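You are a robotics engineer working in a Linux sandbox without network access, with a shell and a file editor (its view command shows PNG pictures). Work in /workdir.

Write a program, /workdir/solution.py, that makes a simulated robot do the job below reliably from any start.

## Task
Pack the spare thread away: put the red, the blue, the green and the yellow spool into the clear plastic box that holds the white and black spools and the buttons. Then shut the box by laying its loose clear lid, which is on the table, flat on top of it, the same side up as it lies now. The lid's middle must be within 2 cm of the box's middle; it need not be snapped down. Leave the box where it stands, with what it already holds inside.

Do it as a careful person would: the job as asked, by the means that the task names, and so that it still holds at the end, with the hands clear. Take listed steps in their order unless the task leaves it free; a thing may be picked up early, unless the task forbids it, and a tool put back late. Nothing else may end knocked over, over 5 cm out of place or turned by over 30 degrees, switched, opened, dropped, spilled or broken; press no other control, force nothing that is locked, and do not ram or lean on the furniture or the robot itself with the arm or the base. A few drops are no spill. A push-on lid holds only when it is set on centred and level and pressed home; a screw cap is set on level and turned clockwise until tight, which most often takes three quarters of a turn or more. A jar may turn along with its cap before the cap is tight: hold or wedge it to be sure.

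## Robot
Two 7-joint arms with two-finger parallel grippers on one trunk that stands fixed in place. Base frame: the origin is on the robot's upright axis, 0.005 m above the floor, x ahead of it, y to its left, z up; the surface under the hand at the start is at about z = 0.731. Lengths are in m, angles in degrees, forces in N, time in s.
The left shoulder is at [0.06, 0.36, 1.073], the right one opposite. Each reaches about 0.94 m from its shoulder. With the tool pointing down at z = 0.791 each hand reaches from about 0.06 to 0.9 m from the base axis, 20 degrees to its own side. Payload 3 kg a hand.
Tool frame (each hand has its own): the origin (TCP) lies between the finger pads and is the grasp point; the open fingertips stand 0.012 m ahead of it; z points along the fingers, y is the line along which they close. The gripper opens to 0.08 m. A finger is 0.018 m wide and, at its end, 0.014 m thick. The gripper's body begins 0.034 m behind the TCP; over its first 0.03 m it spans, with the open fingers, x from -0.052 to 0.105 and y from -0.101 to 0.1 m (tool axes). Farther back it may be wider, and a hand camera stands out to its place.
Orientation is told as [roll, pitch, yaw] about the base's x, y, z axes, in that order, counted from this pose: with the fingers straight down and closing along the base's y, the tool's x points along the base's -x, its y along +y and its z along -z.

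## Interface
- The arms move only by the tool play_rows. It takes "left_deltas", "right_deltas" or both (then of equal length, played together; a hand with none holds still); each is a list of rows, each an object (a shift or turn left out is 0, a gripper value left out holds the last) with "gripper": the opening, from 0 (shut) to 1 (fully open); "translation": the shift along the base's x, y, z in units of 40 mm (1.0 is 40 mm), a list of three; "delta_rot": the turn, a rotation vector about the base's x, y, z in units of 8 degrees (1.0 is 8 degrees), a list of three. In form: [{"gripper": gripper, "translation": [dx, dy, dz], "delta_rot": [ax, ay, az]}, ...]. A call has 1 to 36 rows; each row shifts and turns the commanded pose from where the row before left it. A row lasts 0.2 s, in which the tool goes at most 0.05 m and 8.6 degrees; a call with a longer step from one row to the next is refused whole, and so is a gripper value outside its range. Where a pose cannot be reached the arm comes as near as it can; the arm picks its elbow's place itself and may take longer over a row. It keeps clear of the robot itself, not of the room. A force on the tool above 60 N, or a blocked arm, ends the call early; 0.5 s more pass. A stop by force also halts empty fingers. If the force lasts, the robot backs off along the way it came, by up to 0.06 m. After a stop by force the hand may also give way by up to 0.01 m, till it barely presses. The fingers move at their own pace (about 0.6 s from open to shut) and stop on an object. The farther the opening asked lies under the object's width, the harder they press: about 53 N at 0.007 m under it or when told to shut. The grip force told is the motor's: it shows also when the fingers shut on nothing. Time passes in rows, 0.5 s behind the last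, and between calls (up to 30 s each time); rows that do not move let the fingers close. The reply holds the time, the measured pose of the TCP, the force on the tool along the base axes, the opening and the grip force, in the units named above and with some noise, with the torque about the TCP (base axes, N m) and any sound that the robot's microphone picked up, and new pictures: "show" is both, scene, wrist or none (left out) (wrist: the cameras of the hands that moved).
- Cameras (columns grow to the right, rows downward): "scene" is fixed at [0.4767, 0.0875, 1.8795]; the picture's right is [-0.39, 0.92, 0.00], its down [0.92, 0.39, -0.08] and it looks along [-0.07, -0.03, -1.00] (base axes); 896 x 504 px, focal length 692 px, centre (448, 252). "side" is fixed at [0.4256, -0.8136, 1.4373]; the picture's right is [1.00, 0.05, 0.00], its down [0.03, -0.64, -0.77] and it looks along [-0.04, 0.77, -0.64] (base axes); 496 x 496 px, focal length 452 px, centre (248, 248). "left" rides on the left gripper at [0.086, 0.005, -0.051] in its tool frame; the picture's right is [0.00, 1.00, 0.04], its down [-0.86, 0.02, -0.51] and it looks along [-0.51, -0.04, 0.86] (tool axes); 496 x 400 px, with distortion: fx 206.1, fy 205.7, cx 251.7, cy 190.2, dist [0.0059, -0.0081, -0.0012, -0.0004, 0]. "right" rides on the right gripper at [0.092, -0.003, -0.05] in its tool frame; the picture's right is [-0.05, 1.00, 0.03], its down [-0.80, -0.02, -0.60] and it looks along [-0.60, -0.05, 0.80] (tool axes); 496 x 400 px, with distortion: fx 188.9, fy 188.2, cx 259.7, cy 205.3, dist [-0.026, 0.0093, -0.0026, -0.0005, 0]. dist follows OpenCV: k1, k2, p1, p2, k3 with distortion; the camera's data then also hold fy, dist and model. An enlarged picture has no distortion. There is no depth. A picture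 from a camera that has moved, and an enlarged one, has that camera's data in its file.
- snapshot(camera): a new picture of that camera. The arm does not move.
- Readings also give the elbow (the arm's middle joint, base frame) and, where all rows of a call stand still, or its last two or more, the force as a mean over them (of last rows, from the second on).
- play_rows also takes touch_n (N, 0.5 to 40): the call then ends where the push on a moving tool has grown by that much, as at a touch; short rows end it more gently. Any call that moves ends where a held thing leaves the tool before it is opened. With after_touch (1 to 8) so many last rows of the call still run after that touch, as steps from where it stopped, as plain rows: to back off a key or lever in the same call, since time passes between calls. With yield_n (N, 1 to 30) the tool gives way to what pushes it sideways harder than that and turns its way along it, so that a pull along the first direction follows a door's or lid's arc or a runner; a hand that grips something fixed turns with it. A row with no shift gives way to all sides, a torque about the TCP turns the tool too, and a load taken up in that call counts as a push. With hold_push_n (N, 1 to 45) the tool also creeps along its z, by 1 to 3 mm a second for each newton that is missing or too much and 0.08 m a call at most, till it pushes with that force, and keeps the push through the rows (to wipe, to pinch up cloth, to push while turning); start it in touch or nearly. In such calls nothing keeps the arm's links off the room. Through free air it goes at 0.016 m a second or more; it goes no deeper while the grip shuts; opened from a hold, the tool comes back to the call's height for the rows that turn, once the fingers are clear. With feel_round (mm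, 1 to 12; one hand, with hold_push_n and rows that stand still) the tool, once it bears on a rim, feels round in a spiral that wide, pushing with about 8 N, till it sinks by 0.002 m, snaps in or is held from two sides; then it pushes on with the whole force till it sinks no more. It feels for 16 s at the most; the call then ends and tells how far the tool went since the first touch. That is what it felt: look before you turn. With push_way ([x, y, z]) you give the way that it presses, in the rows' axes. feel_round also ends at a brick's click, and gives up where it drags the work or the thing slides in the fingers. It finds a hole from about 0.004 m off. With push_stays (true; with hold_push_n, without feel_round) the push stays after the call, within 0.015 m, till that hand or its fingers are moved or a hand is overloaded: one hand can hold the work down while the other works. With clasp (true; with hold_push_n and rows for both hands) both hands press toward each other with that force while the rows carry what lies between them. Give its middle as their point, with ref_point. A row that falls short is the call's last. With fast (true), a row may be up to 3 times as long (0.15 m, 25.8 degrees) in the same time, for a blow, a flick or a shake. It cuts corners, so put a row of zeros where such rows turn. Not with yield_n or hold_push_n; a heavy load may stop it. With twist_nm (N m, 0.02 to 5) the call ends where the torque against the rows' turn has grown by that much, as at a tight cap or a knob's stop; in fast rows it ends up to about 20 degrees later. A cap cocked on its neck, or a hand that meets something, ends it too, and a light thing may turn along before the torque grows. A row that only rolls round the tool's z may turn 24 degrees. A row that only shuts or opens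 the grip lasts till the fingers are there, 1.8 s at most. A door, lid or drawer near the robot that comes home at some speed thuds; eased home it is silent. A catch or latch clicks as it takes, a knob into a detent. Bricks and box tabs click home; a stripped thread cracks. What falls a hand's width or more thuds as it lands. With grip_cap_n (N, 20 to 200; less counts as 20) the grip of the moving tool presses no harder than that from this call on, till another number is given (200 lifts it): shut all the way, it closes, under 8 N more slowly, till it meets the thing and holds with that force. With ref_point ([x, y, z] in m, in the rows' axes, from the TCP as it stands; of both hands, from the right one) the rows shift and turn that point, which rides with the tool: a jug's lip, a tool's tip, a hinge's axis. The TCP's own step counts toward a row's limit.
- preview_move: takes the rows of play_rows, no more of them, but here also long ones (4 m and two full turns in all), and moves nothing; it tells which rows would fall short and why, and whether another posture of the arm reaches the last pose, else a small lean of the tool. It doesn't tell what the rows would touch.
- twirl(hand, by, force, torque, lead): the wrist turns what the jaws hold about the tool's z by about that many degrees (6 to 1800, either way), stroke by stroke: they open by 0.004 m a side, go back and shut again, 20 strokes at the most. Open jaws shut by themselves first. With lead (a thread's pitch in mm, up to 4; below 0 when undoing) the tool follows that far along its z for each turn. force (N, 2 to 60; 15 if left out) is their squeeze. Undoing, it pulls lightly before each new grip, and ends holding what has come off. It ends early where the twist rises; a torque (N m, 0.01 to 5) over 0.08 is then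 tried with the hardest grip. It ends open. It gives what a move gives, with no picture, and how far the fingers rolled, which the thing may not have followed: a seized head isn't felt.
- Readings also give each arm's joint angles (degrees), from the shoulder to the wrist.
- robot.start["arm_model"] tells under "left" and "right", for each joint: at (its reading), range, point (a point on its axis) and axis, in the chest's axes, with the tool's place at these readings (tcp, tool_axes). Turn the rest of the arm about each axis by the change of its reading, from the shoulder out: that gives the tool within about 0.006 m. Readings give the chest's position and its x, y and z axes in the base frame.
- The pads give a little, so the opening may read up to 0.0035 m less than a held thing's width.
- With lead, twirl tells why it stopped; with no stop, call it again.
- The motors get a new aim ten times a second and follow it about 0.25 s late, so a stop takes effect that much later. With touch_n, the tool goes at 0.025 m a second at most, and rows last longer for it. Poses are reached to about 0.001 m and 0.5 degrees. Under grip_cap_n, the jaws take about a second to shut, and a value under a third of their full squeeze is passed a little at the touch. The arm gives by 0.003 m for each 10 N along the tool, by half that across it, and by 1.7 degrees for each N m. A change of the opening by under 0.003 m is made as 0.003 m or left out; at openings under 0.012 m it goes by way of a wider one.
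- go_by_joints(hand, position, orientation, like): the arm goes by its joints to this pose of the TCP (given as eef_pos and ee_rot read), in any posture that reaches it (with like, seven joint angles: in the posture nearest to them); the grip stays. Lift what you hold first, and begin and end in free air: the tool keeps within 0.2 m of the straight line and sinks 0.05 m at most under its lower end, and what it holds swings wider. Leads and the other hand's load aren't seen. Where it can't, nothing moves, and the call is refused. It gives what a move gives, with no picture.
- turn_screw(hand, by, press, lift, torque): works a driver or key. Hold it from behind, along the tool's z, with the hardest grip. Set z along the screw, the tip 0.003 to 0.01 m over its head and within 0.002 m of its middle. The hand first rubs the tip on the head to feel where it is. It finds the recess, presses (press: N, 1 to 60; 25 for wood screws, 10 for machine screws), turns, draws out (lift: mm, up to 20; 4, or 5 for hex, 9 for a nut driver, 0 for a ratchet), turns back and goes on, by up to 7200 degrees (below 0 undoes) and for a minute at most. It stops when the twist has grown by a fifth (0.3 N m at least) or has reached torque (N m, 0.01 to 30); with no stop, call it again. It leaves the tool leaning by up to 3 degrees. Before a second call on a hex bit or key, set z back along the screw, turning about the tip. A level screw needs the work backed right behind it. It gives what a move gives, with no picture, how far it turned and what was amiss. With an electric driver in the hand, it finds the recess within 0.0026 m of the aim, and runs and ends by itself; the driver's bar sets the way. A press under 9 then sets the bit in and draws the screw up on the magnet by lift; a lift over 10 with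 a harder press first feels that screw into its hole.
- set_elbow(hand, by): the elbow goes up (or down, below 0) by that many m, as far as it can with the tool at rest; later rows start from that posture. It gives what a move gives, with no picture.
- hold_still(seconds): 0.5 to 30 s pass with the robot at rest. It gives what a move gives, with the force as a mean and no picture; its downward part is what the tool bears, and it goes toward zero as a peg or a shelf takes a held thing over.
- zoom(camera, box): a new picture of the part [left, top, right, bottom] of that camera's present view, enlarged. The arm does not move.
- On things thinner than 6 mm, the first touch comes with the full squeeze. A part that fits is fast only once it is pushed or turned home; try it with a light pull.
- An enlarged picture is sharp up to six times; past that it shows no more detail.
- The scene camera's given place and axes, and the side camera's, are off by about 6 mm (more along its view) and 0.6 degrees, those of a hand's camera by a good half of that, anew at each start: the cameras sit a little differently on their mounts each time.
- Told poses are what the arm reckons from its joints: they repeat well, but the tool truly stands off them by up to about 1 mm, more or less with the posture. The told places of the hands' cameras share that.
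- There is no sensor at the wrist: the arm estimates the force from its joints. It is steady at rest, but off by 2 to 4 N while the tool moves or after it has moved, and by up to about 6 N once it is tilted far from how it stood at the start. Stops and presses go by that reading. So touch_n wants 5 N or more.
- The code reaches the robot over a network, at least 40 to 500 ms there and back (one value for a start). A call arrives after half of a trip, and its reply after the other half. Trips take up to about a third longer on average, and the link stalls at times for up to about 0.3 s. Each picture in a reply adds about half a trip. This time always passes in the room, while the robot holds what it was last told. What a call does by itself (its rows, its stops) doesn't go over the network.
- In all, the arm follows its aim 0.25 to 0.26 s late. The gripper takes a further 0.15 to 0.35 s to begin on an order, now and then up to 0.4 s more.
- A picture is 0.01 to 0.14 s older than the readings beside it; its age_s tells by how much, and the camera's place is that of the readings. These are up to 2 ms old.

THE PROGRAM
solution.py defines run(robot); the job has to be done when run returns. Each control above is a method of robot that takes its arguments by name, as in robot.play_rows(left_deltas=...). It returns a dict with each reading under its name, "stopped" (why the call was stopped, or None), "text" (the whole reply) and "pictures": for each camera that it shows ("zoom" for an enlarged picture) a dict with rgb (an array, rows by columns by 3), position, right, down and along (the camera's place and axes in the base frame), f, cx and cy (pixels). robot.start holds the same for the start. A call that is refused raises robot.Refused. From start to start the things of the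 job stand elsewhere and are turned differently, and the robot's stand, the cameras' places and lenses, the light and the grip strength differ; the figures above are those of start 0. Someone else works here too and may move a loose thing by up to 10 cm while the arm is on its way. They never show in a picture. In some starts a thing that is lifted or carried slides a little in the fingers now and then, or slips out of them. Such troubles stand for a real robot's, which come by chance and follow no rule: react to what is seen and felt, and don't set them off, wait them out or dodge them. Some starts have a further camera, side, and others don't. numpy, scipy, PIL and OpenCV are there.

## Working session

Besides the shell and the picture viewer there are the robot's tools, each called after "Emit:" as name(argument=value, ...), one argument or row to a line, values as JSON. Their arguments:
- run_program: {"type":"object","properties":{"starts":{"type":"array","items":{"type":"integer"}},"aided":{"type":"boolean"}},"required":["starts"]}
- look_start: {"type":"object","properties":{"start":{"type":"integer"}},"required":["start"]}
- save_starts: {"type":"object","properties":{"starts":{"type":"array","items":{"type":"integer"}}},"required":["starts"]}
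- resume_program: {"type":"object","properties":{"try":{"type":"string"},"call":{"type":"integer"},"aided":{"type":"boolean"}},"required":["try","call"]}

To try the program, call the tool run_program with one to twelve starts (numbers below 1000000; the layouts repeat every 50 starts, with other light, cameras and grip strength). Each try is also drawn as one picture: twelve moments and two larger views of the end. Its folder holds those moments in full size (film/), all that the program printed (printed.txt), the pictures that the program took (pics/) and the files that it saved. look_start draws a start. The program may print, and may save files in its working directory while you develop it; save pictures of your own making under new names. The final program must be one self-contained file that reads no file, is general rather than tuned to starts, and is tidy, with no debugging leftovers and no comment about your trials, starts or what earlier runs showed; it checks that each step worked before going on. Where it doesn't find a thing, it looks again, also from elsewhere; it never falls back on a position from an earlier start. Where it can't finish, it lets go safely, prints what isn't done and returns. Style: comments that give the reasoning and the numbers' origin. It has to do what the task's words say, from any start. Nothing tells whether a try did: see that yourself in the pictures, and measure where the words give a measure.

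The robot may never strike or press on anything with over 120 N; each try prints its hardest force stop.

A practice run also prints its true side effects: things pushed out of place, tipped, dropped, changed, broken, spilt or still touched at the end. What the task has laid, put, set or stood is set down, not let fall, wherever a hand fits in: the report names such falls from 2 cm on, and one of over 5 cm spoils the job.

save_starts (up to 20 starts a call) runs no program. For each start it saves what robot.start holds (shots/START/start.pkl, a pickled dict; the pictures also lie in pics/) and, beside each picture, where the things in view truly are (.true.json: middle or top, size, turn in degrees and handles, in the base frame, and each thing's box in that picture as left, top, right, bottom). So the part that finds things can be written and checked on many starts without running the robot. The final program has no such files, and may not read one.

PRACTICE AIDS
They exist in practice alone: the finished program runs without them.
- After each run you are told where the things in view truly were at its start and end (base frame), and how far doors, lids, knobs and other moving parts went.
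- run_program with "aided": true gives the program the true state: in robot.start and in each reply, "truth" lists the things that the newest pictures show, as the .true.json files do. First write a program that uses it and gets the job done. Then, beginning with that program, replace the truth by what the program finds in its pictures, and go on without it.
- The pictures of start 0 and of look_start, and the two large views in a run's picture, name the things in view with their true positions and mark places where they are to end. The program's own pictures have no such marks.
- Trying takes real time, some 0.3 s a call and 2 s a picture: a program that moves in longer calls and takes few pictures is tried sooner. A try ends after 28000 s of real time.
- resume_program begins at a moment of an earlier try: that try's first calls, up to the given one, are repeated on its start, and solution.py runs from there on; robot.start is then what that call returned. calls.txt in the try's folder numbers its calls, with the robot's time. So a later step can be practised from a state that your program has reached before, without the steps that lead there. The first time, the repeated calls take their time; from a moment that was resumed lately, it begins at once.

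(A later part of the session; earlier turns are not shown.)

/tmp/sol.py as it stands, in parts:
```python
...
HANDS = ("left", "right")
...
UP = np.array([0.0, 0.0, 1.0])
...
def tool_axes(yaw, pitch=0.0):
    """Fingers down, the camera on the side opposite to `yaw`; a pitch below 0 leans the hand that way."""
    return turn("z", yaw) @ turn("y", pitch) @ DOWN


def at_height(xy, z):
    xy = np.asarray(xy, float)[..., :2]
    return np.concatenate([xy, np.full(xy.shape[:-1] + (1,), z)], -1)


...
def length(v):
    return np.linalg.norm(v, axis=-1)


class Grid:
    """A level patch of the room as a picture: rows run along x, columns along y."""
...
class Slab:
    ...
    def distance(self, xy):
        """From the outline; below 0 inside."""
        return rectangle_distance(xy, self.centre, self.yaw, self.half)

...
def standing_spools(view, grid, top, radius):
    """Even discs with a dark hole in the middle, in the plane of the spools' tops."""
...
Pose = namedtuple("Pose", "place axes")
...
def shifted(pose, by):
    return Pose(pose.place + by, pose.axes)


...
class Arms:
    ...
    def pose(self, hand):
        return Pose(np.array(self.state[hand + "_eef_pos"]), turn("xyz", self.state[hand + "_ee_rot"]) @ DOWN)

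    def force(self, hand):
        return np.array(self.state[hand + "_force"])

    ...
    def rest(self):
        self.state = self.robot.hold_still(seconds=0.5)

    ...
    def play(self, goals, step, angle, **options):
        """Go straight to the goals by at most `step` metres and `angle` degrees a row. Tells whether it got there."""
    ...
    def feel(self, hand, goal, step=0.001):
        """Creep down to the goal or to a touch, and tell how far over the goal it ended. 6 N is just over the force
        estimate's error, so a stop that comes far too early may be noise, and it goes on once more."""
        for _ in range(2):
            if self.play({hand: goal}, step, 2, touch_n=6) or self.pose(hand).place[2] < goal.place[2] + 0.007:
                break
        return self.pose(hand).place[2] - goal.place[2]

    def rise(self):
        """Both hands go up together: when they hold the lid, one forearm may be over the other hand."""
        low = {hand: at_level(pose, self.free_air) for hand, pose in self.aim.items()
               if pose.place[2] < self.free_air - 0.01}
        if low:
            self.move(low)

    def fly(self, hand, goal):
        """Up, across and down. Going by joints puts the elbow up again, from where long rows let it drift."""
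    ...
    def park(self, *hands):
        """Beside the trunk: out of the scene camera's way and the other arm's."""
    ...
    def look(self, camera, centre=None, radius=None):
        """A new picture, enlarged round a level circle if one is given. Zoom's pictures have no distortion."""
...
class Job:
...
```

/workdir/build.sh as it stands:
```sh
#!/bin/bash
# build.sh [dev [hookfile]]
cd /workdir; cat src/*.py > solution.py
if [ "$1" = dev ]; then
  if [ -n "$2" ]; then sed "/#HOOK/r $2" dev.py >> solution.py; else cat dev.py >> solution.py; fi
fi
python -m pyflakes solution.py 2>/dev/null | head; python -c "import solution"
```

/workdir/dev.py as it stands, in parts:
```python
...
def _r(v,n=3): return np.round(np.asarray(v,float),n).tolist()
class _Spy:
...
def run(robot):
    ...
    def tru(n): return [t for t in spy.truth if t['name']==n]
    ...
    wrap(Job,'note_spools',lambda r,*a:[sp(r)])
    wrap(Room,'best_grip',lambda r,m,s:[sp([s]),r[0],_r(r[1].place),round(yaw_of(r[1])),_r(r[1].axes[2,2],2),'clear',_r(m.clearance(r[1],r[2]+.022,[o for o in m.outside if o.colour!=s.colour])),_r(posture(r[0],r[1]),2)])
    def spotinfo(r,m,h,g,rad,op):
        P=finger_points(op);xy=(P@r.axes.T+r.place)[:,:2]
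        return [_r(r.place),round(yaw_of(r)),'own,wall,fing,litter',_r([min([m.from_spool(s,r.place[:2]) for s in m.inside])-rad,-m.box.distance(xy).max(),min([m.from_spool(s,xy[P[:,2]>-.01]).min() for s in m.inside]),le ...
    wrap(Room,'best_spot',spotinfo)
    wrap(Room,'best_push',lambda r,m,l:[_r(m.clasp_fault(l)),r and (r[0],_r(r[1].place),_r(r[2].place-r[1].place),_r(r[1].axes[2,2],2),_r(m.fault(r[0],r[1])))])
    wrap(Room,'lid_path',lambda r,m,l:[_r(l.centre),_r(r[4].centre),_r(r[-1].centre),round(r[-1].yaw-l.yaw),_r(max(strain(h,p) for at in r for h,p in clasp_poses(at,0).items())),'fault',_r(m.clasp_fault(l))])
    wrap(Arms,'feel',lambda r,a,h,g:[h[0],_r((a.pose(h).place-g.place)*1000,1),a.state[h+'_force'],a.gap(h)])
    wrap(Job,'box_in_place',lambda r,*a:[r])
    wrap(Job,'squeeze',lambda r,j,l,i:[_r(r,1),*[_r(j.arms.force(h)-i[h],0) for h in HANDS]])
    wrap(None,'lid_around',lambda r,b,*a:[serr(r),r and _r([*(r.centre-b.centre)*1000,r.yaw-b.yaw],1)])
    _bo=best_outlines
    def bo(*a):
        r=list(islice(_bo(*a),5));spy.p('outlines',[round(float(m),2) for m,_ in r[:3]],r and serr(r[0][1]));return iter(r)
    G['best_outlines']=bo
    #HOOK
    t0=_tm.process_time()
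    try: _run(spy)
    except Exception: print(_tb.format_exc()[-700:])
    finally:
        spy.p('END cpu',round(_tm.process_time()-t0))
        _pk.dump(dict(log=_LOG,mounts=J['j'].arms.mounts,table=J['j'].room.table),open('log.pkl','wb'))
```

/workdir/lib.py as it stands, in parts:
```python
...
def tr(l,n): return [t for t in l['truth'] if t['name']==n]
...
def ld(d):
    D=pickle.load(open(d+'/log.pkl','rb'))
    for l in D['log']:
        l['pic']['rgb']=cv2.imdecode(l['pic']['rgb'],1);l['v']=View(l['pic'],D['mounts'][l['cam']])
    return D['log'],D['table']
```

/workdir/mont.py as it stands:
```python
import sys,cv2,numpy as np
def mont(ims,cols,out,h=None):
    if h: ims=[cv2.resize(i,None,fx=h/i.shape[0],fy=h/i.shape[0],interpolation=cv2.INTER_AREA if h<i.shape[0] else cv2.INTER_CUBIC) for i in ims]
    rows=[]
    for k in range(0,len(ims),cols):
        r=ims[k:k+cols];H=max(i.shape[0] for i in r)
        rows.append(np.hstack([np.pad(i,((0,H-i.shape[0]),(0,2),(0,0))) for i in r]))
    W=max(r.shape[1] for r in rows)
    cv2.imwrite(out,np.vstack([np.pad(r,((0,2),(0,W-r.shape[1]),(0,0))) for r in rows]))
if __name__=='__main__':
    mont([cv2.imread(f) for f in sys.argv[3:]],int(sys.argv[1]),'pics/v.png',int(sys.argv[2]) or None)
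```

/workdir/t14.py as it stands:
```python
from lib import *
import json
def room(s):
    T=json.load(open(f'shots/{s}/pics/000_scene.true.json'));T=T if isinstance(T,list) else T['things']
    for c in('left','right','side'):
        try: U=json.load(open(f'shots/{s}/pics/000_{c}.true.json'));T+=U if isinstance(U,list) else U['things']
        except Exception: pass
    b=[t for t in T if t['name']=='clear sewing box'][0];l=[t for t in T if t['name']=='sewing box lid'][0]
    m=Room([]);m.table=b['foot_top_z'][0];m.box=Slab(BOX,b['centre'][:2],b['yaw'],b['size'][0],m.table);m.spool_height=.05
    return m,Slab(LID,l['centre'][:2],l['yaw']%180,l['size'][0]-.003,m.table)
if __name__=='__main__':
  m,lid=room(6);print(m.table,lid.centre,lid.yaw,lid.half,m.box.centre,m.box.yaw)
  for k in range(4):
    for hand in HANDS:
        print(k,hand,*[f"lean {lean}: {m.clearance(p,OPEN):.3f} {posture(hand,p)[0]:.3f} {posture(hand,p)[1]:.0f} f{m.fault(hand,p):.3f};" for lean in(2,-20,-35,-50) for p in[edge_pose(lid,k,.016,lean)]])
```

Emit:
run_program(
  starts=[122,124,115,116,119,126],
  aided=true,
)

```text
start 122: the program ran to its end; ended at 218 s after 122 calls; force stops 0; side effects: none; picture: runs/019_start122/film.png
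truly, at the start (base frame, m): thread spool middle [0.416, 0.158, 0.728], turned -58.0 degrees; clear sewing box middle [0.528, 0.14, 0.74], turned 81.0 degrees; thread spool middle [0.452, 0.358, 0.728], turned 173.0 degrees; thread spool middle [0.423, 0.455, 0.728], turned 180.0 degrees; thread spool middle [0.525, 0.313, 0.728], turned -131.0 degrees; sewing box lid middle [0.404, -0.351, 0.709], turned -94.0 degrees; thread spool middle [0.554, 0.097, 0.732], turned 81.0 degrees; thread spool middle [0.509, 0.143, 0.732], turned 81.0 degrees; cleaning brush middle [0.704, -0.019, 0.713], turned -3.0 degrees; star screwdriver middle [0.715, 0.048, 0.71], turned -3.0 degrees; coat button middle [0.521, 0.184, 0.71], turned 81.0 degrees; cross-head screwdriver middle [0.741, 0.018, 0.71], turned -4.0 degrees; coat button middle [0.562, 0.177, 0.71], turned 81.0 degrees; flat screwdriver middle [0.717, 0.074, 0.71], turned 0.0 degrees; small steel dish middle [0.739, -0.116, 0.719], turned -94.0 degrees; black test lead plug middle [0.675, -0.298, 0.74], turned -94.0 degrees
truly, at the end (base frame, m): thread spool middle [0.416, 0.158, 0.728], turned -58.0 degrees; clear sewing box middle [0.528, 0.155, 0.74], turned 80.0 degrees; thread spool middle [0.452, 0.358, 0.728], turned 173.0 degrees; thread spool middle [0.423, 0.455, 0.728], turned 180.0 degrees; thread spool middle [0.525, 0.313, 0.728], turned -131.0 degrees; sewing box lid middle [0.528, 0.131, 0.779], turned -99.0 degrees
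truly, parts that move: multimeter dial turns from 0 (shut) to 100 (open) degrees: 0 at the start, 0 to 0 on the way, 0 at the end

start 124: the program ran to its end; ended at 212 s after 121 calls; force stops 0; side effects: none; picture: runs/019_start124/film.png
truly, at the start (base frame, m): thread spool middle [0.425, 0.402, 0.73], turned 120.0 degrees; clear sewing box middle [0.591, 0.22, 0.742], turned -98.0 degrees; thread spool middle [0.422, 0.246, 0.73], turned -82.0 degrees; thread spool middle [0.569, 0.469, 0.73], turned 156.0 degrees; thread spool middle [0.444, 0.494, 0.73], turned -68.0 degrees; sewing box lid middle [0.456, -0.273, 0.711], turned -91.0 degrees; coat button middle [0.553, 0.151, 0.712], turned -98.0 degrees; coat button middle [0.595, 0.145, 0.712], turned -98.0 degrees; coat button middle [0.557, 0.181, 0.712], turned -98.0 degrees; coat button middle [0.599, 0.175, 0.712], turned -98.0 degrees; thread spool middle [0.61, 0.217, 0.734], turned -98.0 degrees; cleaning brush middle [0.74, 0.048, 0.715], turned 13.0 degrees; cross-head screwdriver middle [0.747, 0.109, 0.712], turned -3.0 degrees; thread spool middle [0.564, 0.261, 0.734], turned -98.0 degrees; star screwdriver middle [0.745, 0.146, 0.712], turned 0.0 degrees; small steel dish middle [0.779, -0.018, 0.72], turned -91.0 degrees
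truly, at the end (base frame, m): thread spool middle [0.425, 0.402, 0.73], turned 120.0 degrees; clear sewing box middle [0.592, 0.222, 0.742], turned -98.0 degrees; thread spool middle [0.422, 0.246, 0.73], turned -82.0 degrees; thread spool middle [0.569, 0.469, 0.73], turned 156.0 degrees; thread spool middle [0.444, 0.494, 0.73], turned -68.0 degrees; sewing box lid middle [0.579, 0.212, 0.782], turned -98.0 degrees; pen middle [0.173, 0.943, 0.891], turned -5.0 degrees
truly, parts that move: multimeter dial turns from 0 (shut) to 100 (open) degrees: 0 at the start, 0 to 0 on the way, 0 at the end
Looking again: the lid slipped

start 115: the program ran to its end; ended at 727 s after 496 calls; force stops 0; side effects: sewing box lid was let fall 4 cm into its place; picture: runs/019_start115/film.png
truly, at the start (base frame, m): thread spool middle [0.481, 0.364, 0.757], turned 55.0 degrees; clear sewing box middle [0.533, 0.152, 0.768], turned 37.0 degrees; thread spool middle [0.65, 0.371, 0.757], turned -49.0 degrees; thread spool middle [0.557, 0.493, 0.757], turned 111.0 degrees; thread spool middle [0.5, 0.433, 0.757], turned -142.0 degrees; sewing box lid middle [0.427, -0.329, 0.736], turned -96.0 degrees; thread spool middle [0.522, 0.102, 0.761], turned 37.0 degrees; thread spool middle [0.521, 0.167, 0.761], turned 37.0 degrees; coat button middle [0.584, 0.155, 0.738], turned 37.0 degrees; star screwdriver middle [0.763, 0.066, 0.737], turned -5.0 degrees; cross-head screwdriver middle [0.775, 0.036, 0.737], turned 5.0 degrees; flat screwdriver middle [0.766, 0.093, 0.737], turned -2.0 degrees; coat button middle [0.61, 0.174, 0.738], turned 37.0 degrees; cleaning brush middle [0.796, -0.03, 0.74], turned 12.0 degrees; coat button middle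 [0.558, 0.189, 0.738], turned 37.0 degrees; coat button middle [0.584, 0.208, 0.738], turned 37.0 degrees
truly, at the end (base frame, m): thread spool middle [0.481, 0.364, 0.757], turned 55.0 degrees; clear sewing box middle [0.533, 0.152, 0.768], turned 37.0 degrees; thread spool middle [0.65, 0.371, 0.757], turned -49.0 degrees; thread spool middle [0.557, 0.493, 0.757], turned 111.0 degrees; thread spool middle [0.5, 0.433, 0.757], turned -142.0 degrees; sewing box lid middle [0.488, -0.064, 0.774], turned -120.0 degrees; pen middle [0.28, 0.997, 0.919], turned 1.0 degrees; repair ticket middle [0.063, 1.011, 0.915], turned -58.0 degrees
truly, parts that move: multimeter dial turns from 0 (shut) to 100 (open) degrees: 0 at the start, 0 to 0 on the way, 0 at the end; kitchen scale tare button slides from 0 (shut) to 2 (open) mm: -0 at the start, -0 to -0 on the way, -0 at the end; sim card drawer slides from 0 (shut) to 96 (open) mm: 0 at the start, 0 to 0 on the way, 0 at the end; heat dial turns from 0 (shut) to 100 (open) degrees: 0 at the start, 0 to 0 on the way, 0 at the end
Looking again: the lid slipped
Looking again: the lid wasn't found
Looking again: the lid wasn't found
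Looking again: the lid wasn't found
Looking again: the lid wasn't found
Not done: the spools are in the box, but the lid isn't on it.

start 116: the program ran to its end; ended at 254 s after 138 calls; force stops 0; side effects: none; picture: runs/019_start116/film.png
truly, at the start (base frame, m): thread spool middle [0.433, 0.125, 0.717], turned 12.0 degrees; clear sewing box middle [0.545, 0.117, 0.728], turned -96.0 degrees; thread spool middle [0.643, 0.396, 0.717], turned 179.0 degrees; thread spool middle [0.461, 0.362, 0.717], turned -15.0 degrees; thread spool middle [0.472, 0.464, 0.717], turned -152.0 degrees; sewing box lid middle [0.399, -0.332, 0.698], turned -96.0 degrees; thread spool middle [0.563, 0.115, 0.721], turned -96.0 degrees; coat button middle [0.552, 0.044, 0.699], turned -96.0 degrees; coat button middle [0.555, 0.074, 0.699], turned -96.0 degrees; coat button middle [0.51, 0.048, 0.699], turned -96.0 degrees; coat button middle [0.513, 0.079, 0.699], turned -96.0 degrees; thread spool middle [0.517, 0.157, 0.721], turned -96.0 degrees; cleaning brush middle [0.682, -0.031, 0.702], turned 0.0 degrees; cross-head screwdriver middle [0.708, 0.015, 0.699], turned -12.0 degrees; star screwdriver middle [0.717, 0.052, 0.699], turned -5.0 degrees; flat screwdriver middle [0.714, 0.092, 0.699], turned 13.0 degrees
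truly, at the end (base frame, m): thread spool middle [0.433, 0.125, 0.717], turned 12.0 degrees; clear sewing box middle [0.549, 0.111, 0.728], turned -96.0 degrees; thread spool middle [0.643, 0.396, 0.717], turned 179.0 degrees; thread spool middle [0.461, 0.362, 0.717], turned -15.0 degrees; thread spool middle [0.472, 0.464, 0.717], turned -152.0 degrees; sewing box lid middle [0.554, 0.118, 0.767], turned -93.0 degrees
truly, parts that move: multimeter dial turns from 0 (shut) to 100 (open) degrees: 0 at the start, 0 to 0 on the way, 0 at the end; soldering station switch turns from 0 (shut) to 16 (open) degrees: -0 at the start, -0 to -0 on the way, -0 at the end

start 119: the program ran to its end; ended at 500 s after 258 calls; force stops 0; side effects: none; picture: runs/019_start119/film.png
truly, at the start (base frame, m): thread spool middle [0.42, 0.422, 0.746], turned -173.0 degrees; clear sewing box middle [0.453, 0.14, 0.76], turned -130.0 degrees; thread spool middle [0.499, 0.355, 0.746], turned -17.0 degrees; thread spool middle [0.559, 0.358, 0.746], turned 171.0 degrees; thread spool middle [0.578, 0.435, 0.746], turned -62.0 degrees; sewing box lid middle [0.4, -0.291, 0.728], turned -90.0 degrees; thread spool middle [0.452, 0.191, 0.75], turned -130.0 degrees; thread spool middle [0.467, 0.127, 0.75], turned -130.0 degrees; scrap circuit board middle [0.701, 0.394, 0.729], turned -86.0 degrees; scrap tray middle [0.698, 0.447, 0.738], turned -86.0 degrees; coat button middle [0.403, 0.126, 0.729], turned -130.0 degrees; scrap circuit board middle [0.698, 0.448, 0.729], turned -86.0 degrees; lid middle [0.854, -0.001, 0.837], turned -97.0 degrees; scrap circuit board middle [0.694, 0.501, 0.729], turned -86.0 degrees; small steel dish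 middle [0.717, -0.006, 0.737], turned -104.0 degrees; coat button middle [0.436, 0.098, 0.729], turned -130.0 degrees
truly, at the end (base frame, m): thread spool middle [0.42, 0.422, 0.746], turned -173.0 degrees; clear sewing box middle [0.453, 0.14, 0.76], turned -131.0 degrees; thread spool middle [0.499, 0.355, 0.746], turned -17.0 degrees; thread spool middle [0.559, 0.358, 0.746], turned 171.0 degrees; thread spool middle [0.578, 0.435, 0.746], turned -62.0 degrees; sewing box lid middle [0.452, 0.141, 0.798], turned -131.0 degrees
truly, parts that move: kitchen scale tare button slides from 0 (shut) to 2 (open) mm: -0 at the start, -0 to -0 on the way, -0 at the end; multimeter dial turns from 0 (shut) to 100 (open) degrees: 0 at the start, 0 to 0 on the way, 0 at the end; soldering station switch turns from 0 (shut) to 16 (open) degrees: -0 at the start, -0 to -0 on the way, -0 at the end; heat dial turns from 0 (shut) to 100 (open) degrees: 0 at the start, 0 to 0 on the way, 0 at the end
Looking again: the lid isn't where it was seen
Looking again: the lid slipped
Looking again: the box doesn't show under the lid

start 126: the program ran to its end; ended at 804 s after 540 calls; force stops 0; side effects: none; picture: runs/019_start126/film.png
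truly, at the start (base frame, m): thread spool middle [0.571, 0.144, 0.824], turned 127.0 degrees; clear sewing box middle [0.519, -0.011, 0.838], turned 154.0 degrees; thread spool middle [0.427, 0.165, 0.824], turned -95.0 degrees; thread spool middle [0.5, 0.267, 0.824], turned -75.0 degrees; thread spool middle [0.488, 0.371, 0.824], turned 118.0 degrees; sewing box lid middle [0.419, -0.437, 0.803], turned -95.0 degrees; coat button middle [0.46, 0.054, 0.804], turned 154.0 degrees; coat button middle [0.491, 0.038, 0.804], turned 154.0 degrees; thread spool middle [0.573, 0.004, 0.828], turned 154.0 degrees; coat button middle [0.439, 0.011, 0.804], turned 154.0 degrees; coat button middle [0.47, -0.004, 0.804], turned 154.0 degrees; thread spool middle [0.51, -0.03, 0.828], turned 154.0 degrees; scrap circuit board middle [0.776, 0.227, 0.804], turned -94.0 degrees; scrap tray middle [0.779, 0.285, 0.814], turned -94.0 degrees; scrap circuit board middle [0.78, 0.286, 0.804], turned -94.0 degrees; scrap circuit board middle [0.784, 0.345, 0.804], turned -94.0 degrees
truly, at the end (base frame, m): thread spool middle [0.571, 0.144, 0.824], turned 127.0 degrees; clear sewing box middle [0.519, -0.011, 0.838], turned 154.0 degrees; thread spool middle [0.427, 0.165, 0.824], turned -95.0 degrees; thread spool middle [0.5, 0.267, 0.824], turned -75.0 degrees; thread spool middle [0.488, 0.371, 0.824], turned 118.0 degrees; sewing box lid middle [0.473, -0.156, 0.843], turned -26.0 degrees
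truly, parts that move: multimeter dial turns from 0 (shut) to 100 (open) degrees: 0 at the start, 0 to 0 on the way, 0 at the end; sim card drawer slides from 0 (shut) to 105 (open) mm: 0 at the start, 0 to 0 on the way, 0 at the end
Looking again: the lid slipped
Looking again: the lid wasn't found
Looking again: the lid wasn't found
Looking again: the lid wasn't found
Looking again: the lid wasn't found
Not done: the spools are in the box, but the lid isn't on it.
```

```bash
cd /workdir && python - <<'E'
from lib import *
ims=[]
for s in(115,126,124,122):
    L,z=ld(f'runs/019_start{s}');I=[i for i,l in enumerate(L) if l['tag']=='close_box']
    i=I[-2] if s==122 else I[0]
    print(s,I,tr(L[i],'sewing box lid'),tr(L[I[-1]],'sewing box lid')[0]['tilt'])
    ims+=[L[i+k]['v'].rgb.astype(np.uint8)[...,::-1] for k in(0,1)]
mont(ims,4,'pics/v.png',380)
E
grep -h "lid_around\|outlines" runs/019_start115/log.txt | sed -n 9,14p | cut -c1-150;  grep -h "lid_around\|outlines" runs/019_start126/log.txt | sed -n 9,14p| cut -c1-150
```

```text
115 [24, 25] [{'name': 'sewing box lid', 'centre': [0.488, -0.064, 0.774], 'size': [0.219, 0.152, 0.009], 'yaw': -120.0, 'tilt': 19, 'foot_top_z': [0.732, 0.816]}] 19
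126 [24, 25] [{'name': 'sewing box lid', 'centre': [0.473, -0.156, 0.843], 'size': [0.239, 0.166, 0.009], 'yaw': -26.0, 'tilt': 29, 'foot_top_z': [0.798, 0.887]}] 29
124 [24, 25, 26, 27] [{'name': 'sewing box lid', 'centre': [0.568, 0.131, 0.78], 'size': [0.215, 0.149, 0.008], 'yaw': -97.0, 'tilt': 3, 'foot_top_z': [0.769, 0.791]}] 2
122 [25, 26, 27, 28] [{'name': 'sewing box lid', 'centre': [0.528, 0.131, 0.779], 'size': [0.214, 0.148, 0.008], 'yaw': -99.0, 'tilt': 2, 'foot_top_z': [0.77, 0.789]}] 2
99|165.2 outlines [0.23] ('err', [-4.6, 36.3, 88.6, -4.5])
99|165.2 [25] lid_around None None
101|170.1 outlines [0.67, 0.5, 0.37] ('err', [2.0, 1.0, -1.0, 5.0])
107|182.0 outlines [0.98, 0.36, 0.35] ('err', [-1.0, 1.0, -1.0, -3.0])
109|188.0 outlines [0.7, 0.64, 0.37] ('err', [38.0, 226.0, -24.0, -4.6])
115|197.0 outlines [0.55, 0.21, 0.21] ('err', [2.0, 10.0, 1.0, 1.4])
97|176.3 outlines [0.37, 0.22] ('err', [-3.4, -5.0, -0.4, -2.7])
97|176.3 [25] lid_around None None
99|181.5 outlines [0.61, 0.55, 0.54] ('err', [13.0, 2.0, -2.0, -15.0])
105|194.0 outlines [0.97, 0.39, 0.37] ('err', [1.0, 0.5, -0.5, -3.0])
107|200.9 outlines [0.77, 0.54, 0.53] ('err', [50.0, 147.0, -2.0, -4.4])
113|210.6 outlines [0.52, 0.28, 0.28] ('err', [2.0, 10.5, 0.5, 1.6])
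```

View /workdir/pics/v.png

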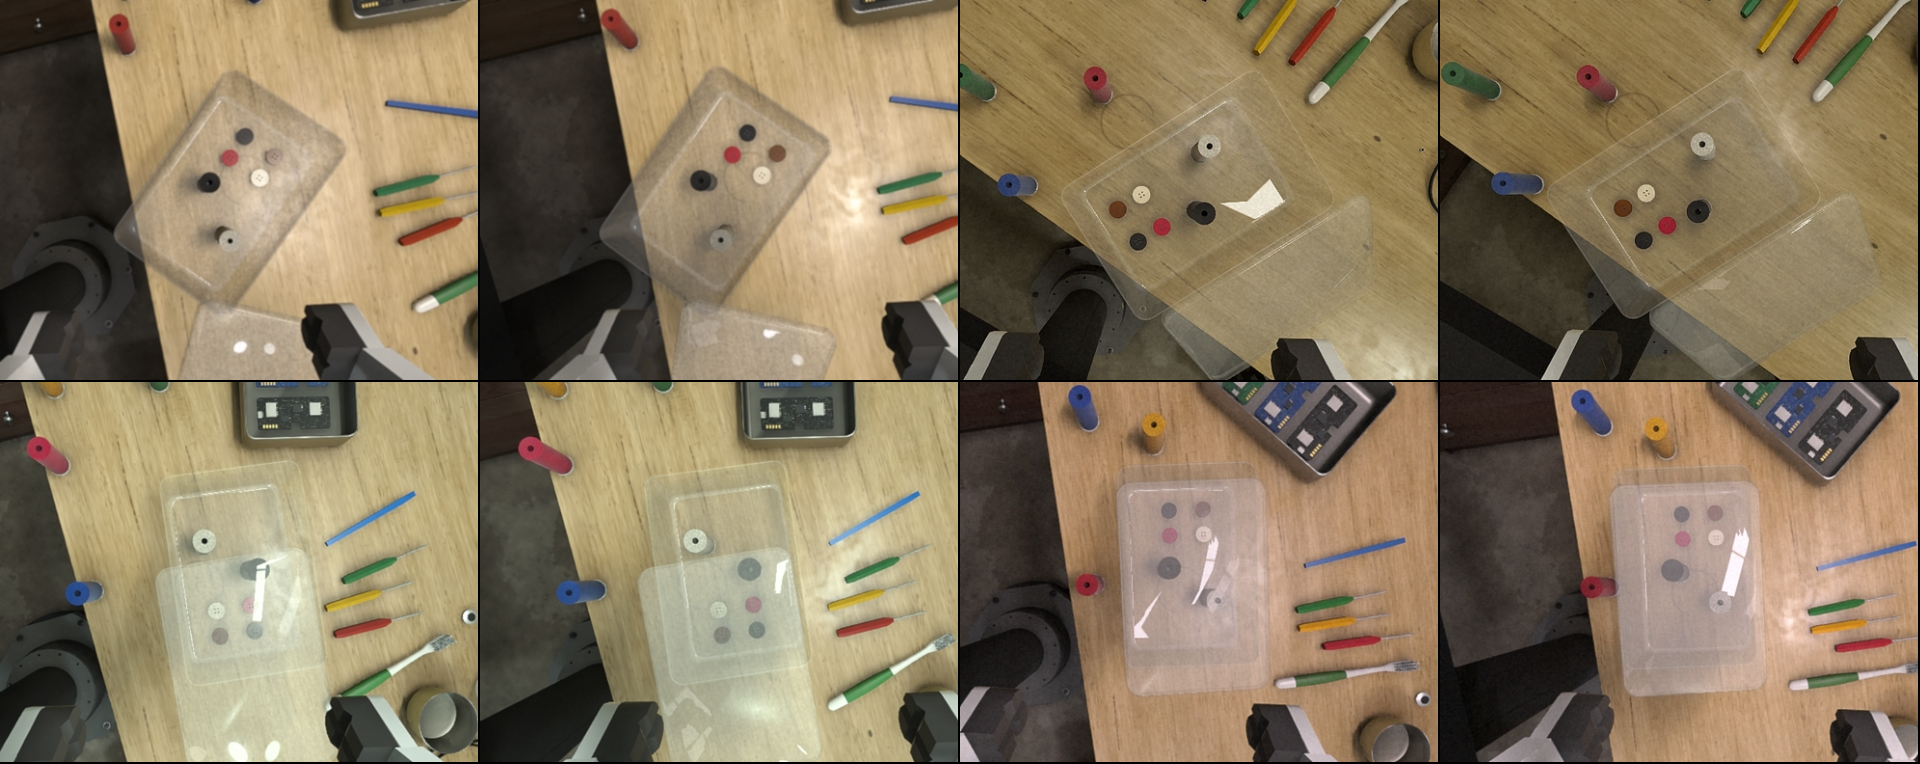

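```bash
cd /workdir && cat > hook_drag.py <<'E'
    def quick(j):
        a,m=j.arms,j.room;a.park(*HANDS);a.look('scene');b=tru('clear sewing box')[0];t=tru('sewing box lid')[0]
        m.table=b['foot_top_z'][0];a.free_air=m.table+.2;h='right'
        p=Pose(at_height(np.add(t['centre'],[.01,0,0]),t['foot_top_z'][1]+.012),tool_axes(0))
        for name,d in(('lid',[0,-.05,0]),('table',[0,.012,0])):
            a.fly(h,shifted(p,.015*UP));a.rest();f0=a.force(h);e=a.feel(h,shifted(p,-.01*UP),.0005);F=[]
            for k in range(2):
                a.play({h:shifted(a.aim[h],np.array(d))},.003,2,hold_push_n=10);F.append(_r(a.force(h)-f0,0))
            print(name,round(e-.01,4),F,_r(a.pose(h).place-p.place),a.state['stopped'],_r(a.aim[h].place-a.pose(h).place))
            if name=='lid': print([l for l in a.state['text'].split('\n') if 'command' in l or 'push' in l])
            a.rise();print('after',_r(a.aim[h].place-a.pose(h).place,4));a.aim[h]=a.pose(h)
            p=shifted(p,np.array([0,.09,-.008]))
        a.park(h);a.look('scene');u=tru('sewing box lid')[0];print(_r(np.subtract(u['centre'],t['centre'])),u['yaw']-t['yaw'])
    Job.survey=quick;Job.pack_spools=lambda j:None;Job.close_box=lambda j:None
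E
./build.sh dev hook_drag.py
```

```text
(no output)
```

Emit:
run_program(
  starts=[122,124,115,116],
  aided=true,
)

```text
start 122: the program ran to its end; ended at 21 s after 8 calls; force stops 0; side effects: sewing box/cap is still touched; picture: runs/020_start122/film.png
truly, at the start (base frame, m): thread spool middle [0.416, 0.158, 0.728], turned -58.0 degrees; clear sewing box middle [0.528, 0.14, 0.74], turned 81.0 degrees; thread spool middle [0.452, 0.358, 0.728], turned 173.0 degrees; thread spool middle [0.423, 0.455, 0.728], turned 180.0 degrees; thread spool middle [0.525, 0.313, 0.728], turned -131.0 degrees; sewing box lid middle [0.404, -0.351, 0.709], turned -94.0 degrees; thread spool middle [0.554, 0.097, 0.732], turned 81.0 degrees; thread spool middle [0.509, 0.143, 0.732], turned 81.0 degrees; cleaning brush middle [0.704, -0.019, 0.713], turned -3.0 degrees; star screwdriver middle [0.715, 0.048, 0.71], turned -3.0 degrees; coat button middle [0.521, 0.184, 0.71], turned 81.0 degrees; cross-head screwdriver middle [0.741, 0.018, 0.71], turned -4.0 degrees; coat button middle [0.562, 0.177, 0.71], turned 81.0 degrees; flat screwdriver middle [0.717, 0.074, 0.71], turned 0.0 degrees; small steel dish middle [0.739, -0.116, 0.719], turned -94.0 degrees; black test lead plug middle [0.675, -0.298, 0.74], turned -94.0 degrees
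truly, at the end (base frame, m): thread spool middle [0.416, 0.158, 0.728], turned -58.0 degrees; clear sewing box middle [0.528, 0.14, 0.74], turned 81.0 degrees; thread spool middle [0.452, 0.358, 0.728], turned 173.0 degrees; thread spool middle [0.423, 0.455, 0.728], turned 180.0 degrees; thread spool middle [0.525, 0.313, 0.728], turned -131.0 degrees; sewing box lid middle [0.405, -0.351, 0.709], turned -94.0 degrees; black test lead plug middle [0.675, -0.298, 0.74], turned -94.0 degrees; red test lead middle [0.719, -0.414, 0.711]; multimeter dial middle [0.724, -0.317, 0.737], turned to 0.0 degrees (shut 0.0, open 100.0); multimeter middle [0.726, -0.317, 0.719], turned -94.0 degrees; black test lead middle [0.741, -0.213, 0.71]; black test probe middle [0.764, -0.257, 0.711], turned -4.0 degrees; small steel dish middle [0.739, -0.116, 0.719], turned -94.0 degrees; cleaning brush middle [0.704, -0.019, 0.713], turned -3.0 degrees
truly, parts that move: multimeter dial turns from 0 (shut) to 100 (open) degrees: 0 at the start, 0 to 0 on the way, 0 at the end
py)
         ~~~~^^^^^
  File "solution.py", line 1216, in run
    if not (attempt(job.survey, 3) and attempt(job.pack_spools, 10)):
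            ~~~~~~~^^^^^^^^^^^^^^^
  File "solution.py", line 1210, in attempt
    step()
    ~~~~^^
  File "solution.py", line 1293, in quick
    a.fly(h,shifted(p,.015*UP));a.rest();f0=a.force(h);e=a.feel(h,shifted(p,-.01*UP),.0005);F=[]
                                                         ~~~~~~^^^^^^^^^^^^^^^^^^^^^^^^^^^^
  File "solution.py", line 1262, in g
    r=f(*a,**k);spy.p(f'[{len(_LOG)-1}]',n,*fn(r,*a));return r
                                            ~~^^^^^^
TypeError: run.<locals>.<lambda>() takes 4 positional arguments but 5 were given

start 124: the program ran to its end; ended at 20 s after 8 calls; force stops 0; side effects: sewing box/cap is still touched; picture: runs/020_start124/film.png
truly, at the start (base frame, m): thread spool middle [0.425, 0.402, 0.73], turned 120.0 degrees; clear sewing box middle [0.591, 0.22, 0.742], turned -98.0 degrees; thread spool middle [0.422, 0.246, 0.73], turned -82.0 degrees; thread spool middle [0.569, 0.469, 0.73], turned 156.0 degrees; thread spool middle [0.444, 0.494, 0.73], turned -68.0 degrees; sewing box lid middle [0.456, -0.273, 0.711], turned -91.0 degrees; coat button middle [0.553, 0.151, 0.712], turned -98.0 degrees; coat button middle [0.595, 0.145, 0.712], turned -98.0 degrees; coat button middle [0.557, 0.181, 0.712], turned -98.0 degrees; coat button middle [0.599, 0.175, 0.712], turned -98.0 degrees; thread spool middle [0.61, 0.217, 0.734], turned -98.0 degrees; cleaning brush middle [0.74, 0.048, 0.715], turned 13.0 degrees; cross-head screwdriver middle [0.747, 0.109, 0.712], turned -3.0 degrees; thread spool middle [0.564, 0.261, 0.734], turned -98.0 degrees; star screwdriver middle [0.745, 0.146, 0.712], turned 0.0 degrees; small steel dish middle [0.779, -0.018, 0.72],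 turned -91.0 degrees
truly, at the end (base frame, m): thread spool middle [0.425, 0.402, 0.73], turned 120.0 degrees; clear sewing box middle [0.591, 0.22, 0.742], turned -98.0 degrees; thread spool middle [0.422, 0.246, 0.73], turned -82.0 degrees; thread spool middle [0.569, 0.469, 0.73], turned 156.0 degrees; thread spool middle [0.444, 0.494, 0.73], turned -68.0 degrees; sewing box lid middle [0.456, -0.273, 0.711], turned -91.0 degrees; multimeter dial middle [0.775, -0.22, 0.739], turned to 0.0 degrees (shut 0.0, open 100.0); multimeter middle [0.777, -0.22, 0.721], turned -91.0 degrees; red test lead middle [0.797, -0.323, 0.712]; red test probe middle [0.81, -0.283, 0.712], turned -1.0 degrees; black test lead middle [0.776, -0.116, 0.713]; black test probe middle [0.811, -0.158, 0.712], turned -1.0 degrees; pen middle [0.173, 0.943, 0.891], turned -5.0 degrees; small steel dish middle [0.779, -0.018, 0.72], turned -91.0 degrees; cleaning brush middle [0.74, 0.048, 0.715], turned 13.0 degrees; coat button middle [0.553, 0.151, 0.712], turned -98.0 degrees
truly, parts that move: multimeter dial turns from 0 (shut) to 100 (open) degrees: 0 at the start, 0 to 0 on the way, 0 at the end
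py)
         ~~~~^^^^^
  File "solution.py", line 1216, in run
    if not (attempt(job.survey, 3) and attempt(job.pack_spools, 10)):
            ~~~~~~~^^^^^^^^^^^^^^^
  File "solution.py", line 1210, in attempt
    step()
    ~~~~^^
  File "solution.py", line 1293, in quick
    a.fly(h,shifted(p,.015*UP));a.rest();f0=a.force(h);e=a.feel(h,shifted(p,-.01*UP),.0005);F=[]
                                                         ~~~~~~^^^^^^^^^^^^^^^^^^^^^^^^^^^^
  File "solution.py", line 1262, in g
    r=f(*a,**k);spy.p(f'[{len(_LOG)-1}]',n,*fn(r,*a));return r
                                            ~~^^^^^^
TypeError: run.<locals>.<lambda>() takes 4 positional arguments but 5 were given

start 115: the program ran to its end; ended at 20 s after 8 calls; force stops 0; side effects: sewing box/cap is still touched; picture: runs/020_start115/film.png
truly, at the start (base frame, m): thread spool middle [0.481, 0.364, 0.757], turned 55.0 degrees; clear sewing box middle [0.533, 0.152, 0.768], turned 37.0 degrees; thread spool middle [0.65, 0.371, 0.757], turned -49.0 degrees; thread spool middle [0.557, 0.493, 0.757], turned 111.0 degrees; thread spool middle [0.5, 0.433, 0.757], turned -142.0 degrees; sewing box lid middle [0.427, -0.329, 0.736], turned -96.0 degrees; thread spool middle [0.522, 0.102, 0.761], turned 37.0 degrees; thread spool middle [0.521, 0.167, 0.761], turned 37.0 degrees; coat button middle [0.584, 0.155, 0.738], turned 37.0 degrees; star screwdriver middle [0.763, 0.066, 0.737], turned -5.0 degrees; cross-head screwdriver middle [0.775, 0.036, 0.737], turned 5.0 degrees; flat screwdriver middle [0.766, 0.093, 0.737], turned -2.0 degrees; coat button middle [0.61, 0.174, 0.738], turned 37.0 degrees; cleaning brush middle [0.796, -0.03, 0.74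], turned 12.0 degrees; coat button middle [0.558, 0.189, 0.738], turned 37.0 degrees; coat button middle [0.584, 0.208, 0.738], turned 37.0 degrees
truly, at the end (base frame, m): thread spool middle [0.481, 0.364, 0.757], turned 55.0 degrees; clear sewing box middle [0.533, 0.152, 0.768], turned 37.0 degrees; thread spool middle [0.65, 0.371, 0.757], turned -49.0 degrees; thread spool middle [0.557, 0.493, 0.757], turned 111.0 degrees; thread spool middle [0.5, 0.433, 0.757], turned -142.0 degrees; sewing box lid middle [0.427, -0.329, 0.736], turned -96.0 degrees; black test lead plug middle [0.707, -0.287, 0.768], turned -96.0 degrees; multimeter dial middle [0.756, -0.308, 0.765], turned to 0.0 degrees (shut 0.0, open 100.0); multimeter middle [0.758, -0.308, 0.746], turned -96.0 degrees; red test lead middle [0.766, -0.414, 0.737]; red test probe middle [0.785, -0.375, 0.738], turned -7.0 degrees; black test lead middle [0.772, -0.2, 0.738]; black test probe middle [0.799, -0.249, 0.738], turned -6.0 degrees; pen middle [0.28, 0.997, 0.919], turned 1.0 degrees; small steel dish middle [0.792, -0.102, 0.746], turned -113.0 degrees; repair ticket middle [0.063, 1.011, 0.915], turned -58.0 degrees
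truly, parts that move: multimeter dial turns from 0 (shut) to 100 (open) degrees: 0 at the start, 0 to 0 on the way, 0 at the end
py)
         ~~~~^^^^^
  File "solution.py", line 1216, in run
    if not (attempt(job.survey, 3) and attempt(job.pack_spools, 10)):
            ~~~~~~~^^^^^^^^^^^^^^^
  File "solution.py", line 1210, in attempt
    step()
    ~~~~^^
  File "solution.py", line 1293, in quick
    a.fly(h,shifted(p,.015*UP));a.rest();f0=a.force(h);e=a.feel(h,shifted(p,-.01*UP),.0005);F=[]
                                                         ~~~~~~^^^^^^^^^^^^^^^^^^^^^^^^^^^^
  File "solution.py", line 1262, in g
    r=f(*a,**k);spy.p(f'[{len(_LOG)-1}]',n,*fn(r,*a));return r
                                            ~~^^^^^^
TypeError: run.<locals>.<lambda>() takes 4 positional arguments but 5 were given

start 116: the program ran to its end; ended at 20 s after 8 calls; force stops 0; side effects: sewing box/cap is still touched; picture: runs/020_start116/film.png
truly, at the start (base frame, m): thread spool middle [0.433, 0.125, 0.717], turned 12.0 degrees; clear sewing box middle [0.545, 0.117, 0.728], turned -96.0 degrees; thread spool middle [0.643, 0.396, 0.717], turned 179.0 degrees; thread spool middle [0.461, 0.362, 0.717], turned -15.0 degrees; thread spool middle [0.472, 0.464, 0.717], turned -152.0 degrees; sewing box lid middle [0.399, -0.332, 0.698], turned -96.0 degrees; thread spool middle [0.563, 0.115, 0.721], turned -96.0 degrees; coat button middle [0.552, 0.044, 0.699], turned -96.0 degrees; coat button middle [0.555, 0.074, 0.699], turned -96.0 degrees; coat button middle [0.51, 0.048, 0.699], turned -96.0 degrees; coat button middle [0.513, 0.079, 0.699], turned -96.0 degrees; thread spool middle [0.517, 0.157, 0.721], turned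 -96.0 degrees; cleaning brush middle [0.682, -0.031, 0.702], turned 0.0 degrees; cross-head screwdriver middle [0.708, 0.015, 0.699], turned -12.0 degrees; star screwdriver middle [0.717, 0.052, 0.699], turned -5.0 degrees; flat screwdriver middle [0.714, 0.092, 0.699], turned 13.0 degrees
truly, at the end (base frame, m): thread spool middle [0.433, 0.125, 0.717], turned 12.0 degrees; clear sewing box middle [0.545, 0.117, 0.728], turned -96.0 degrees; thread spool middle [0.643, 0.396, 0.717], turned 179.0 degrees; thread spool middle [0.461, 0.362, 0.717], turned -15.0 degrees; thread spool middle [0.472, 0.464, 0.717], turned -152.0 degrees; sewing box lid middle [0.399, -0.332, 0.698], turned -96.0 degrees; red test lead plug middle [0.664, -0.317, 0.728], turned -96.0 degrees; black test lead plug middle [0.667, -0.288, 0.728], turned -96.0 degrees; multimeter dial middle [0.714, -0.308, 0.725], turned to 0.0 degrees (shut 0.0, open 100.0); multimeter middle [0.716, -0.308, 0.707], turned -96.0 degrees; red test lead middle [0.715, -0.403, 0.699]; red test probe middle [0.743, -0.371, 0.699], turned -6.0 degrees; black test lead middle [0.726, -0.21, 0.699]; black test probe middle [0.755, -0.25, 0.699], turned -6.0 degrees; small steel dish middle [0.717, -0.106, 0.707], turned -81.0 degrees; coat button middle [0.51, 0.048, 0.699], turned -96.0 degrees
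truly, parts that move: multimeter dial turns from 0 (shut) to 100 (open) degrees: 0 at the start, 0 to 0 on the way, 0 at the end
py)
         ~~~~^^^^^
  File "solution.py", line 1216, in run
    if not (attempt(job.survey, 3) and attempt(job.pack_spools, 10)):
            ~~~~~~~^^^^^^^^^^^^^^^
  File "solution.py", line 1210, in attempt
    step()
    ~~~~^^
  File "solution.py", line 1293, in quick
    a.fly(h,shifted(p,.015*UP));a.rest();f0=a.force(h);e=a.feel(h,shifted(p,-.01*UP),.0005);F=[]
                                                         ~~~~~~^^^^^^^^^^^^^^^^^^^^^^^^^^^^
  File "solution.py", line 1262, in g
    r=f(*a,**k);spy.p(f'[{len(_LOG)-1}]',n,*fn(r,*a));return r
                                            ~~^^^^^^
TypeError: run.<locals>.<lambda>() takes 4 positional arguments but 5 were given
```

```bash
cd /workdir && sed -i "s/wrap(Arms,'feel',lambda r,a,h,g:/wrap(Arms,'feel',lambda r,a,h,g,*_:/; s/format_exc()\[-700:\]/format_exc()[-350:]/" dev.py && ./build.sh dev hook_drag.py
```

```text
(no output)
```

Emit:
run_program(
  starts=[122,115],
  aided=true,
)

```text
start 122: the program ran to its end; ended at 54 s after 21 calls; force stops 0; side effects: none; picture: runs/021_start122/film.png
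truly, at the start (base frame, m): thread spool middle [0.416, 0.158, 0.728], turned -58.0 degrees; clear sewing box middle [0.528, 0.14, 0.74], turned 81.0 degrees; thread spool middle [0.452, 0.358, 0.728], turned 173.0 degrees; thread spool middle [0.423, 0.455, 0.728], turned 180.0 degrees; thread spool middle [0.525, 0.313, 0.728], turned -131.0 degrees; sewing box lid middle [0.404, -0.351, 0.709], turned -94.0 degrees; thread spool middle [0.554, 0.097, 0.732], turned 81.0 degrees; thread spool middle [0.509, 0.143, 0.732], turned 81.0 degrees; cleaning brush middle [0.704, -0.019, 0.713], turned -3.0 degrees; star screwdriver middle [0.715, 0.048, 0.71], turned -3.0 degrees; coat button middle [0.521, 0.184, 0.71], turned 81.0 degrees; cross-head screwdriver middle [0.741, 0.018, 0.71], turned -4.0 degrees; coat button middle [0.562, 0.177, 0.71], turned 81.0 degrees; flat screwdriver middle [0.717, 0.074, 0.71], turned 0.0 degrees; small steel dish middle [0.739, -0.116, 0.719], turned -94.0 degrees; black test lead plug middle [0.675, -0.298, 0.74], turned -94.0 degrees
truly, at the end (base frame, m): thread spool middle [0.416, 0.158, 0.728], turned -58.0 degrees; clear sewing box middle [0.528, 0.14, 0.74], turned 81.0 degrees; thread spool middle [0.452, 0.358, 0.728], turned 173.0 degrees; thread spool middle [0.423, 0.455, 0.728], turned 180.0 degrees; thread spool middle [0.525, 0.313, 0.728], turned -131.0 degrees; sewing box lid middle [0.406, -0.448, 0.709], turned -94.0 degrees
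truly, parts that move: multimeter dial turns from 0 (shut) to 100 (open) degrees: 0 at the start, 0 to 0 on the way, 0 at the end
lid -0.0002 [[-1.0, 3.0, 8.0], [-1.0, 1.0, 11.0]] [0.0, -0.099, 0.0] None [-0.0, -0.001, -0.0]
[]
after [0.0003, -0.0015, 0.0034]
table -0.0006 [[-3.0, 1.0, 11.0], [-2.0, 1.0, 4.0]] [0.0, 0.023, -0.0] None [-0.0, 0.002, -0.0]
after [0.0, 0.0001, 0.0034]
[0.002, -0.097, 0.0] 0.0

start 115: the program ran to its end; ended at 52 s after 21 calls; force stops 0; side effects: none; picture: runs/021_start115/film.png
truly, at the start (base frame, m): thread spool middle [0.481, 0.364, 0.757], turned 55.0 degrees; clear sewing box middle [0.533, 0.152, 0.768], turned 37.0 degrees; thread spool middle [0.65, 0.371, 0.757], turned -49.0 degrees; thread spool middle [0.557, 0.493, 0.757], turned 111.0 degrees; thread spool middle [0.5, 0.433, 0.757], turned -142.0 degrees; sewing box lid middle [0.427, -0.329, 0.736], turned -96.0 degrees; thread spool middle [0.522, 0.102, 0.761], turned 37.0 degrees; thread spool middle [0.521, 0.167, 0.761], turned 37.0 degrees; coat button middle [0.584, 0.155, 0.738], turned 37.0 degrees; star screwdriver middle [0.763, 0.066, 0.737], turned -5.0 degrees; cross-head screwdriver middle [0.775, 0.036, 0.737], turned 5.0 degrees; flat screwdriver middle [0.766, 0.093, 0.737], turned -2.0 degrees; coat button middle [0.61, 0.174, 0.738], turned 37.0 degrees; cleaning brush middle [0.796, -0.03, 0.74], turned 12.0 degrees; coat button middle [0.558, 0.189, 0.738], turned 37.0 degrees; coat button middle [0.584, 0.208, 0.738], turned 37.0 degrees
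truly, at the end (base frame, m): thread spool middle [0.481, 0.364, 0.757], turned 55.0 degrees; clear sewing box middle [0.533, 0.152, 0.768], turned 37.0 degrees; thread spool middle [0.65, 0.371, 0.757], turned -49.0 degrees; thread spool middle [0.557, 0.493, 0.757], turned 111.0 degrees; thread spool middle [0.5, 0.433, 0.757], turned -142.0 degrees; sewing box lid middle [0.431, -0.417, 0.736], turned -96.0 degrees; pen middle [0.28, 0.997, 0.919], turned 1.0 degrees; repair ticket middle [0.063, 1.011, 0.915], turned -58.0 degrees
truly, parts that move: multimeter dial turns from 0 (shut) to 100 (open) degrees: 0 at the start, 0 to 0 on the way, 0 at the end
lid 0.0001 [[0.0, 3.0, 8.0], [-1.0, 4.0, 10.0]] [0.001, -0.097, -0.0] None [-0.001, -0.003, 0.0]
[]
after [0.0004, -0.0017, 0.0038]
table -0.0007 [[-4.0, -4.0, 10.0], [-3.0, -2.0, 11.0]] [0.0, 0.024, -0.001] None [-0.001, -0.001, 0.0]
after [0.0004, -0.0006, 0.0034]
[0.004, -0.088, 0.0] 0.0
```

```bash
cd /workdir && cat > t32.py <<'E'
from lib import *
from t14 import room
import re
G=[]
for s in range(30):
    try: m,lid=room(s)
    except Exception: continue
    g=Grid(lid.centre,.15,.002).xy;G.append((round(float(m.box.distance(g[lid.distance(g)<0]).min()),3),s))
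print(sorted(G)[:8])
for d in sorted(glob.glob('runs/01[3-6]*')):
    L,z=ld(d);V=[l['v'] for l in L if l['tag']=='close_box'][-2:]
    T=[l for l in open(d+'/log.txt') if 'inspect_box True' in l]
    S=np.array([[float(a),float(b)] for a,b in re.findall(r' [-rgby]\(([-0-9.]+),([-0-9.]+)\)',T[-1])])
    h=float(re.search(r' (0\.0[45]\d*) \[',T[-1]).group(1))
    print(d[14:],[''.join((s.colour or '-')[0] if length(S-s.xy).min()<.004 else 'F' for s in standing_spools(v,Grid(S.mean(0),.12,.001),z+.004+h,h/4)) for v in V],end='; ')
E
python t32.py
```

```text
[(0.062, 17), (0.067, 27), (0.07, 6), (0.075, 21), (0.096, 1), (0.1, 8), (0.101, 20), (0.134, 11)]
2 ['-', 'r-']; 23 []; 3 ['-', '--']; 4 ['---', '--']; 5 ['---', '--r']; 6 []; 10 ['r-', 'r-']; 11 ['r--', '---']; 56 ['y-F', 'y---']; 7 ['--', '-r']; 71 ['-r', '--']; 73 ['--', '-']; 8 ['r-', 'r--']; 9 ['r---', 'r--']; 12 ['---', '--']; 13 ['--', '-']; 14 ['--r', '--r']; 15 ['r--', '-']; 16 ['--', '--']; 17 ['-r-', '-r-']; 19 ['-', '--']; 20 []; 20 ['r-', '-y-']; 22 ['--', '--']; 24 ['--', '--']; 25 ['r-', 'r']; 26 ['FF', 'F']; 27 ['-r', '-r']; 28 ['--', '--']; 29 ['r--', '--']; 
```

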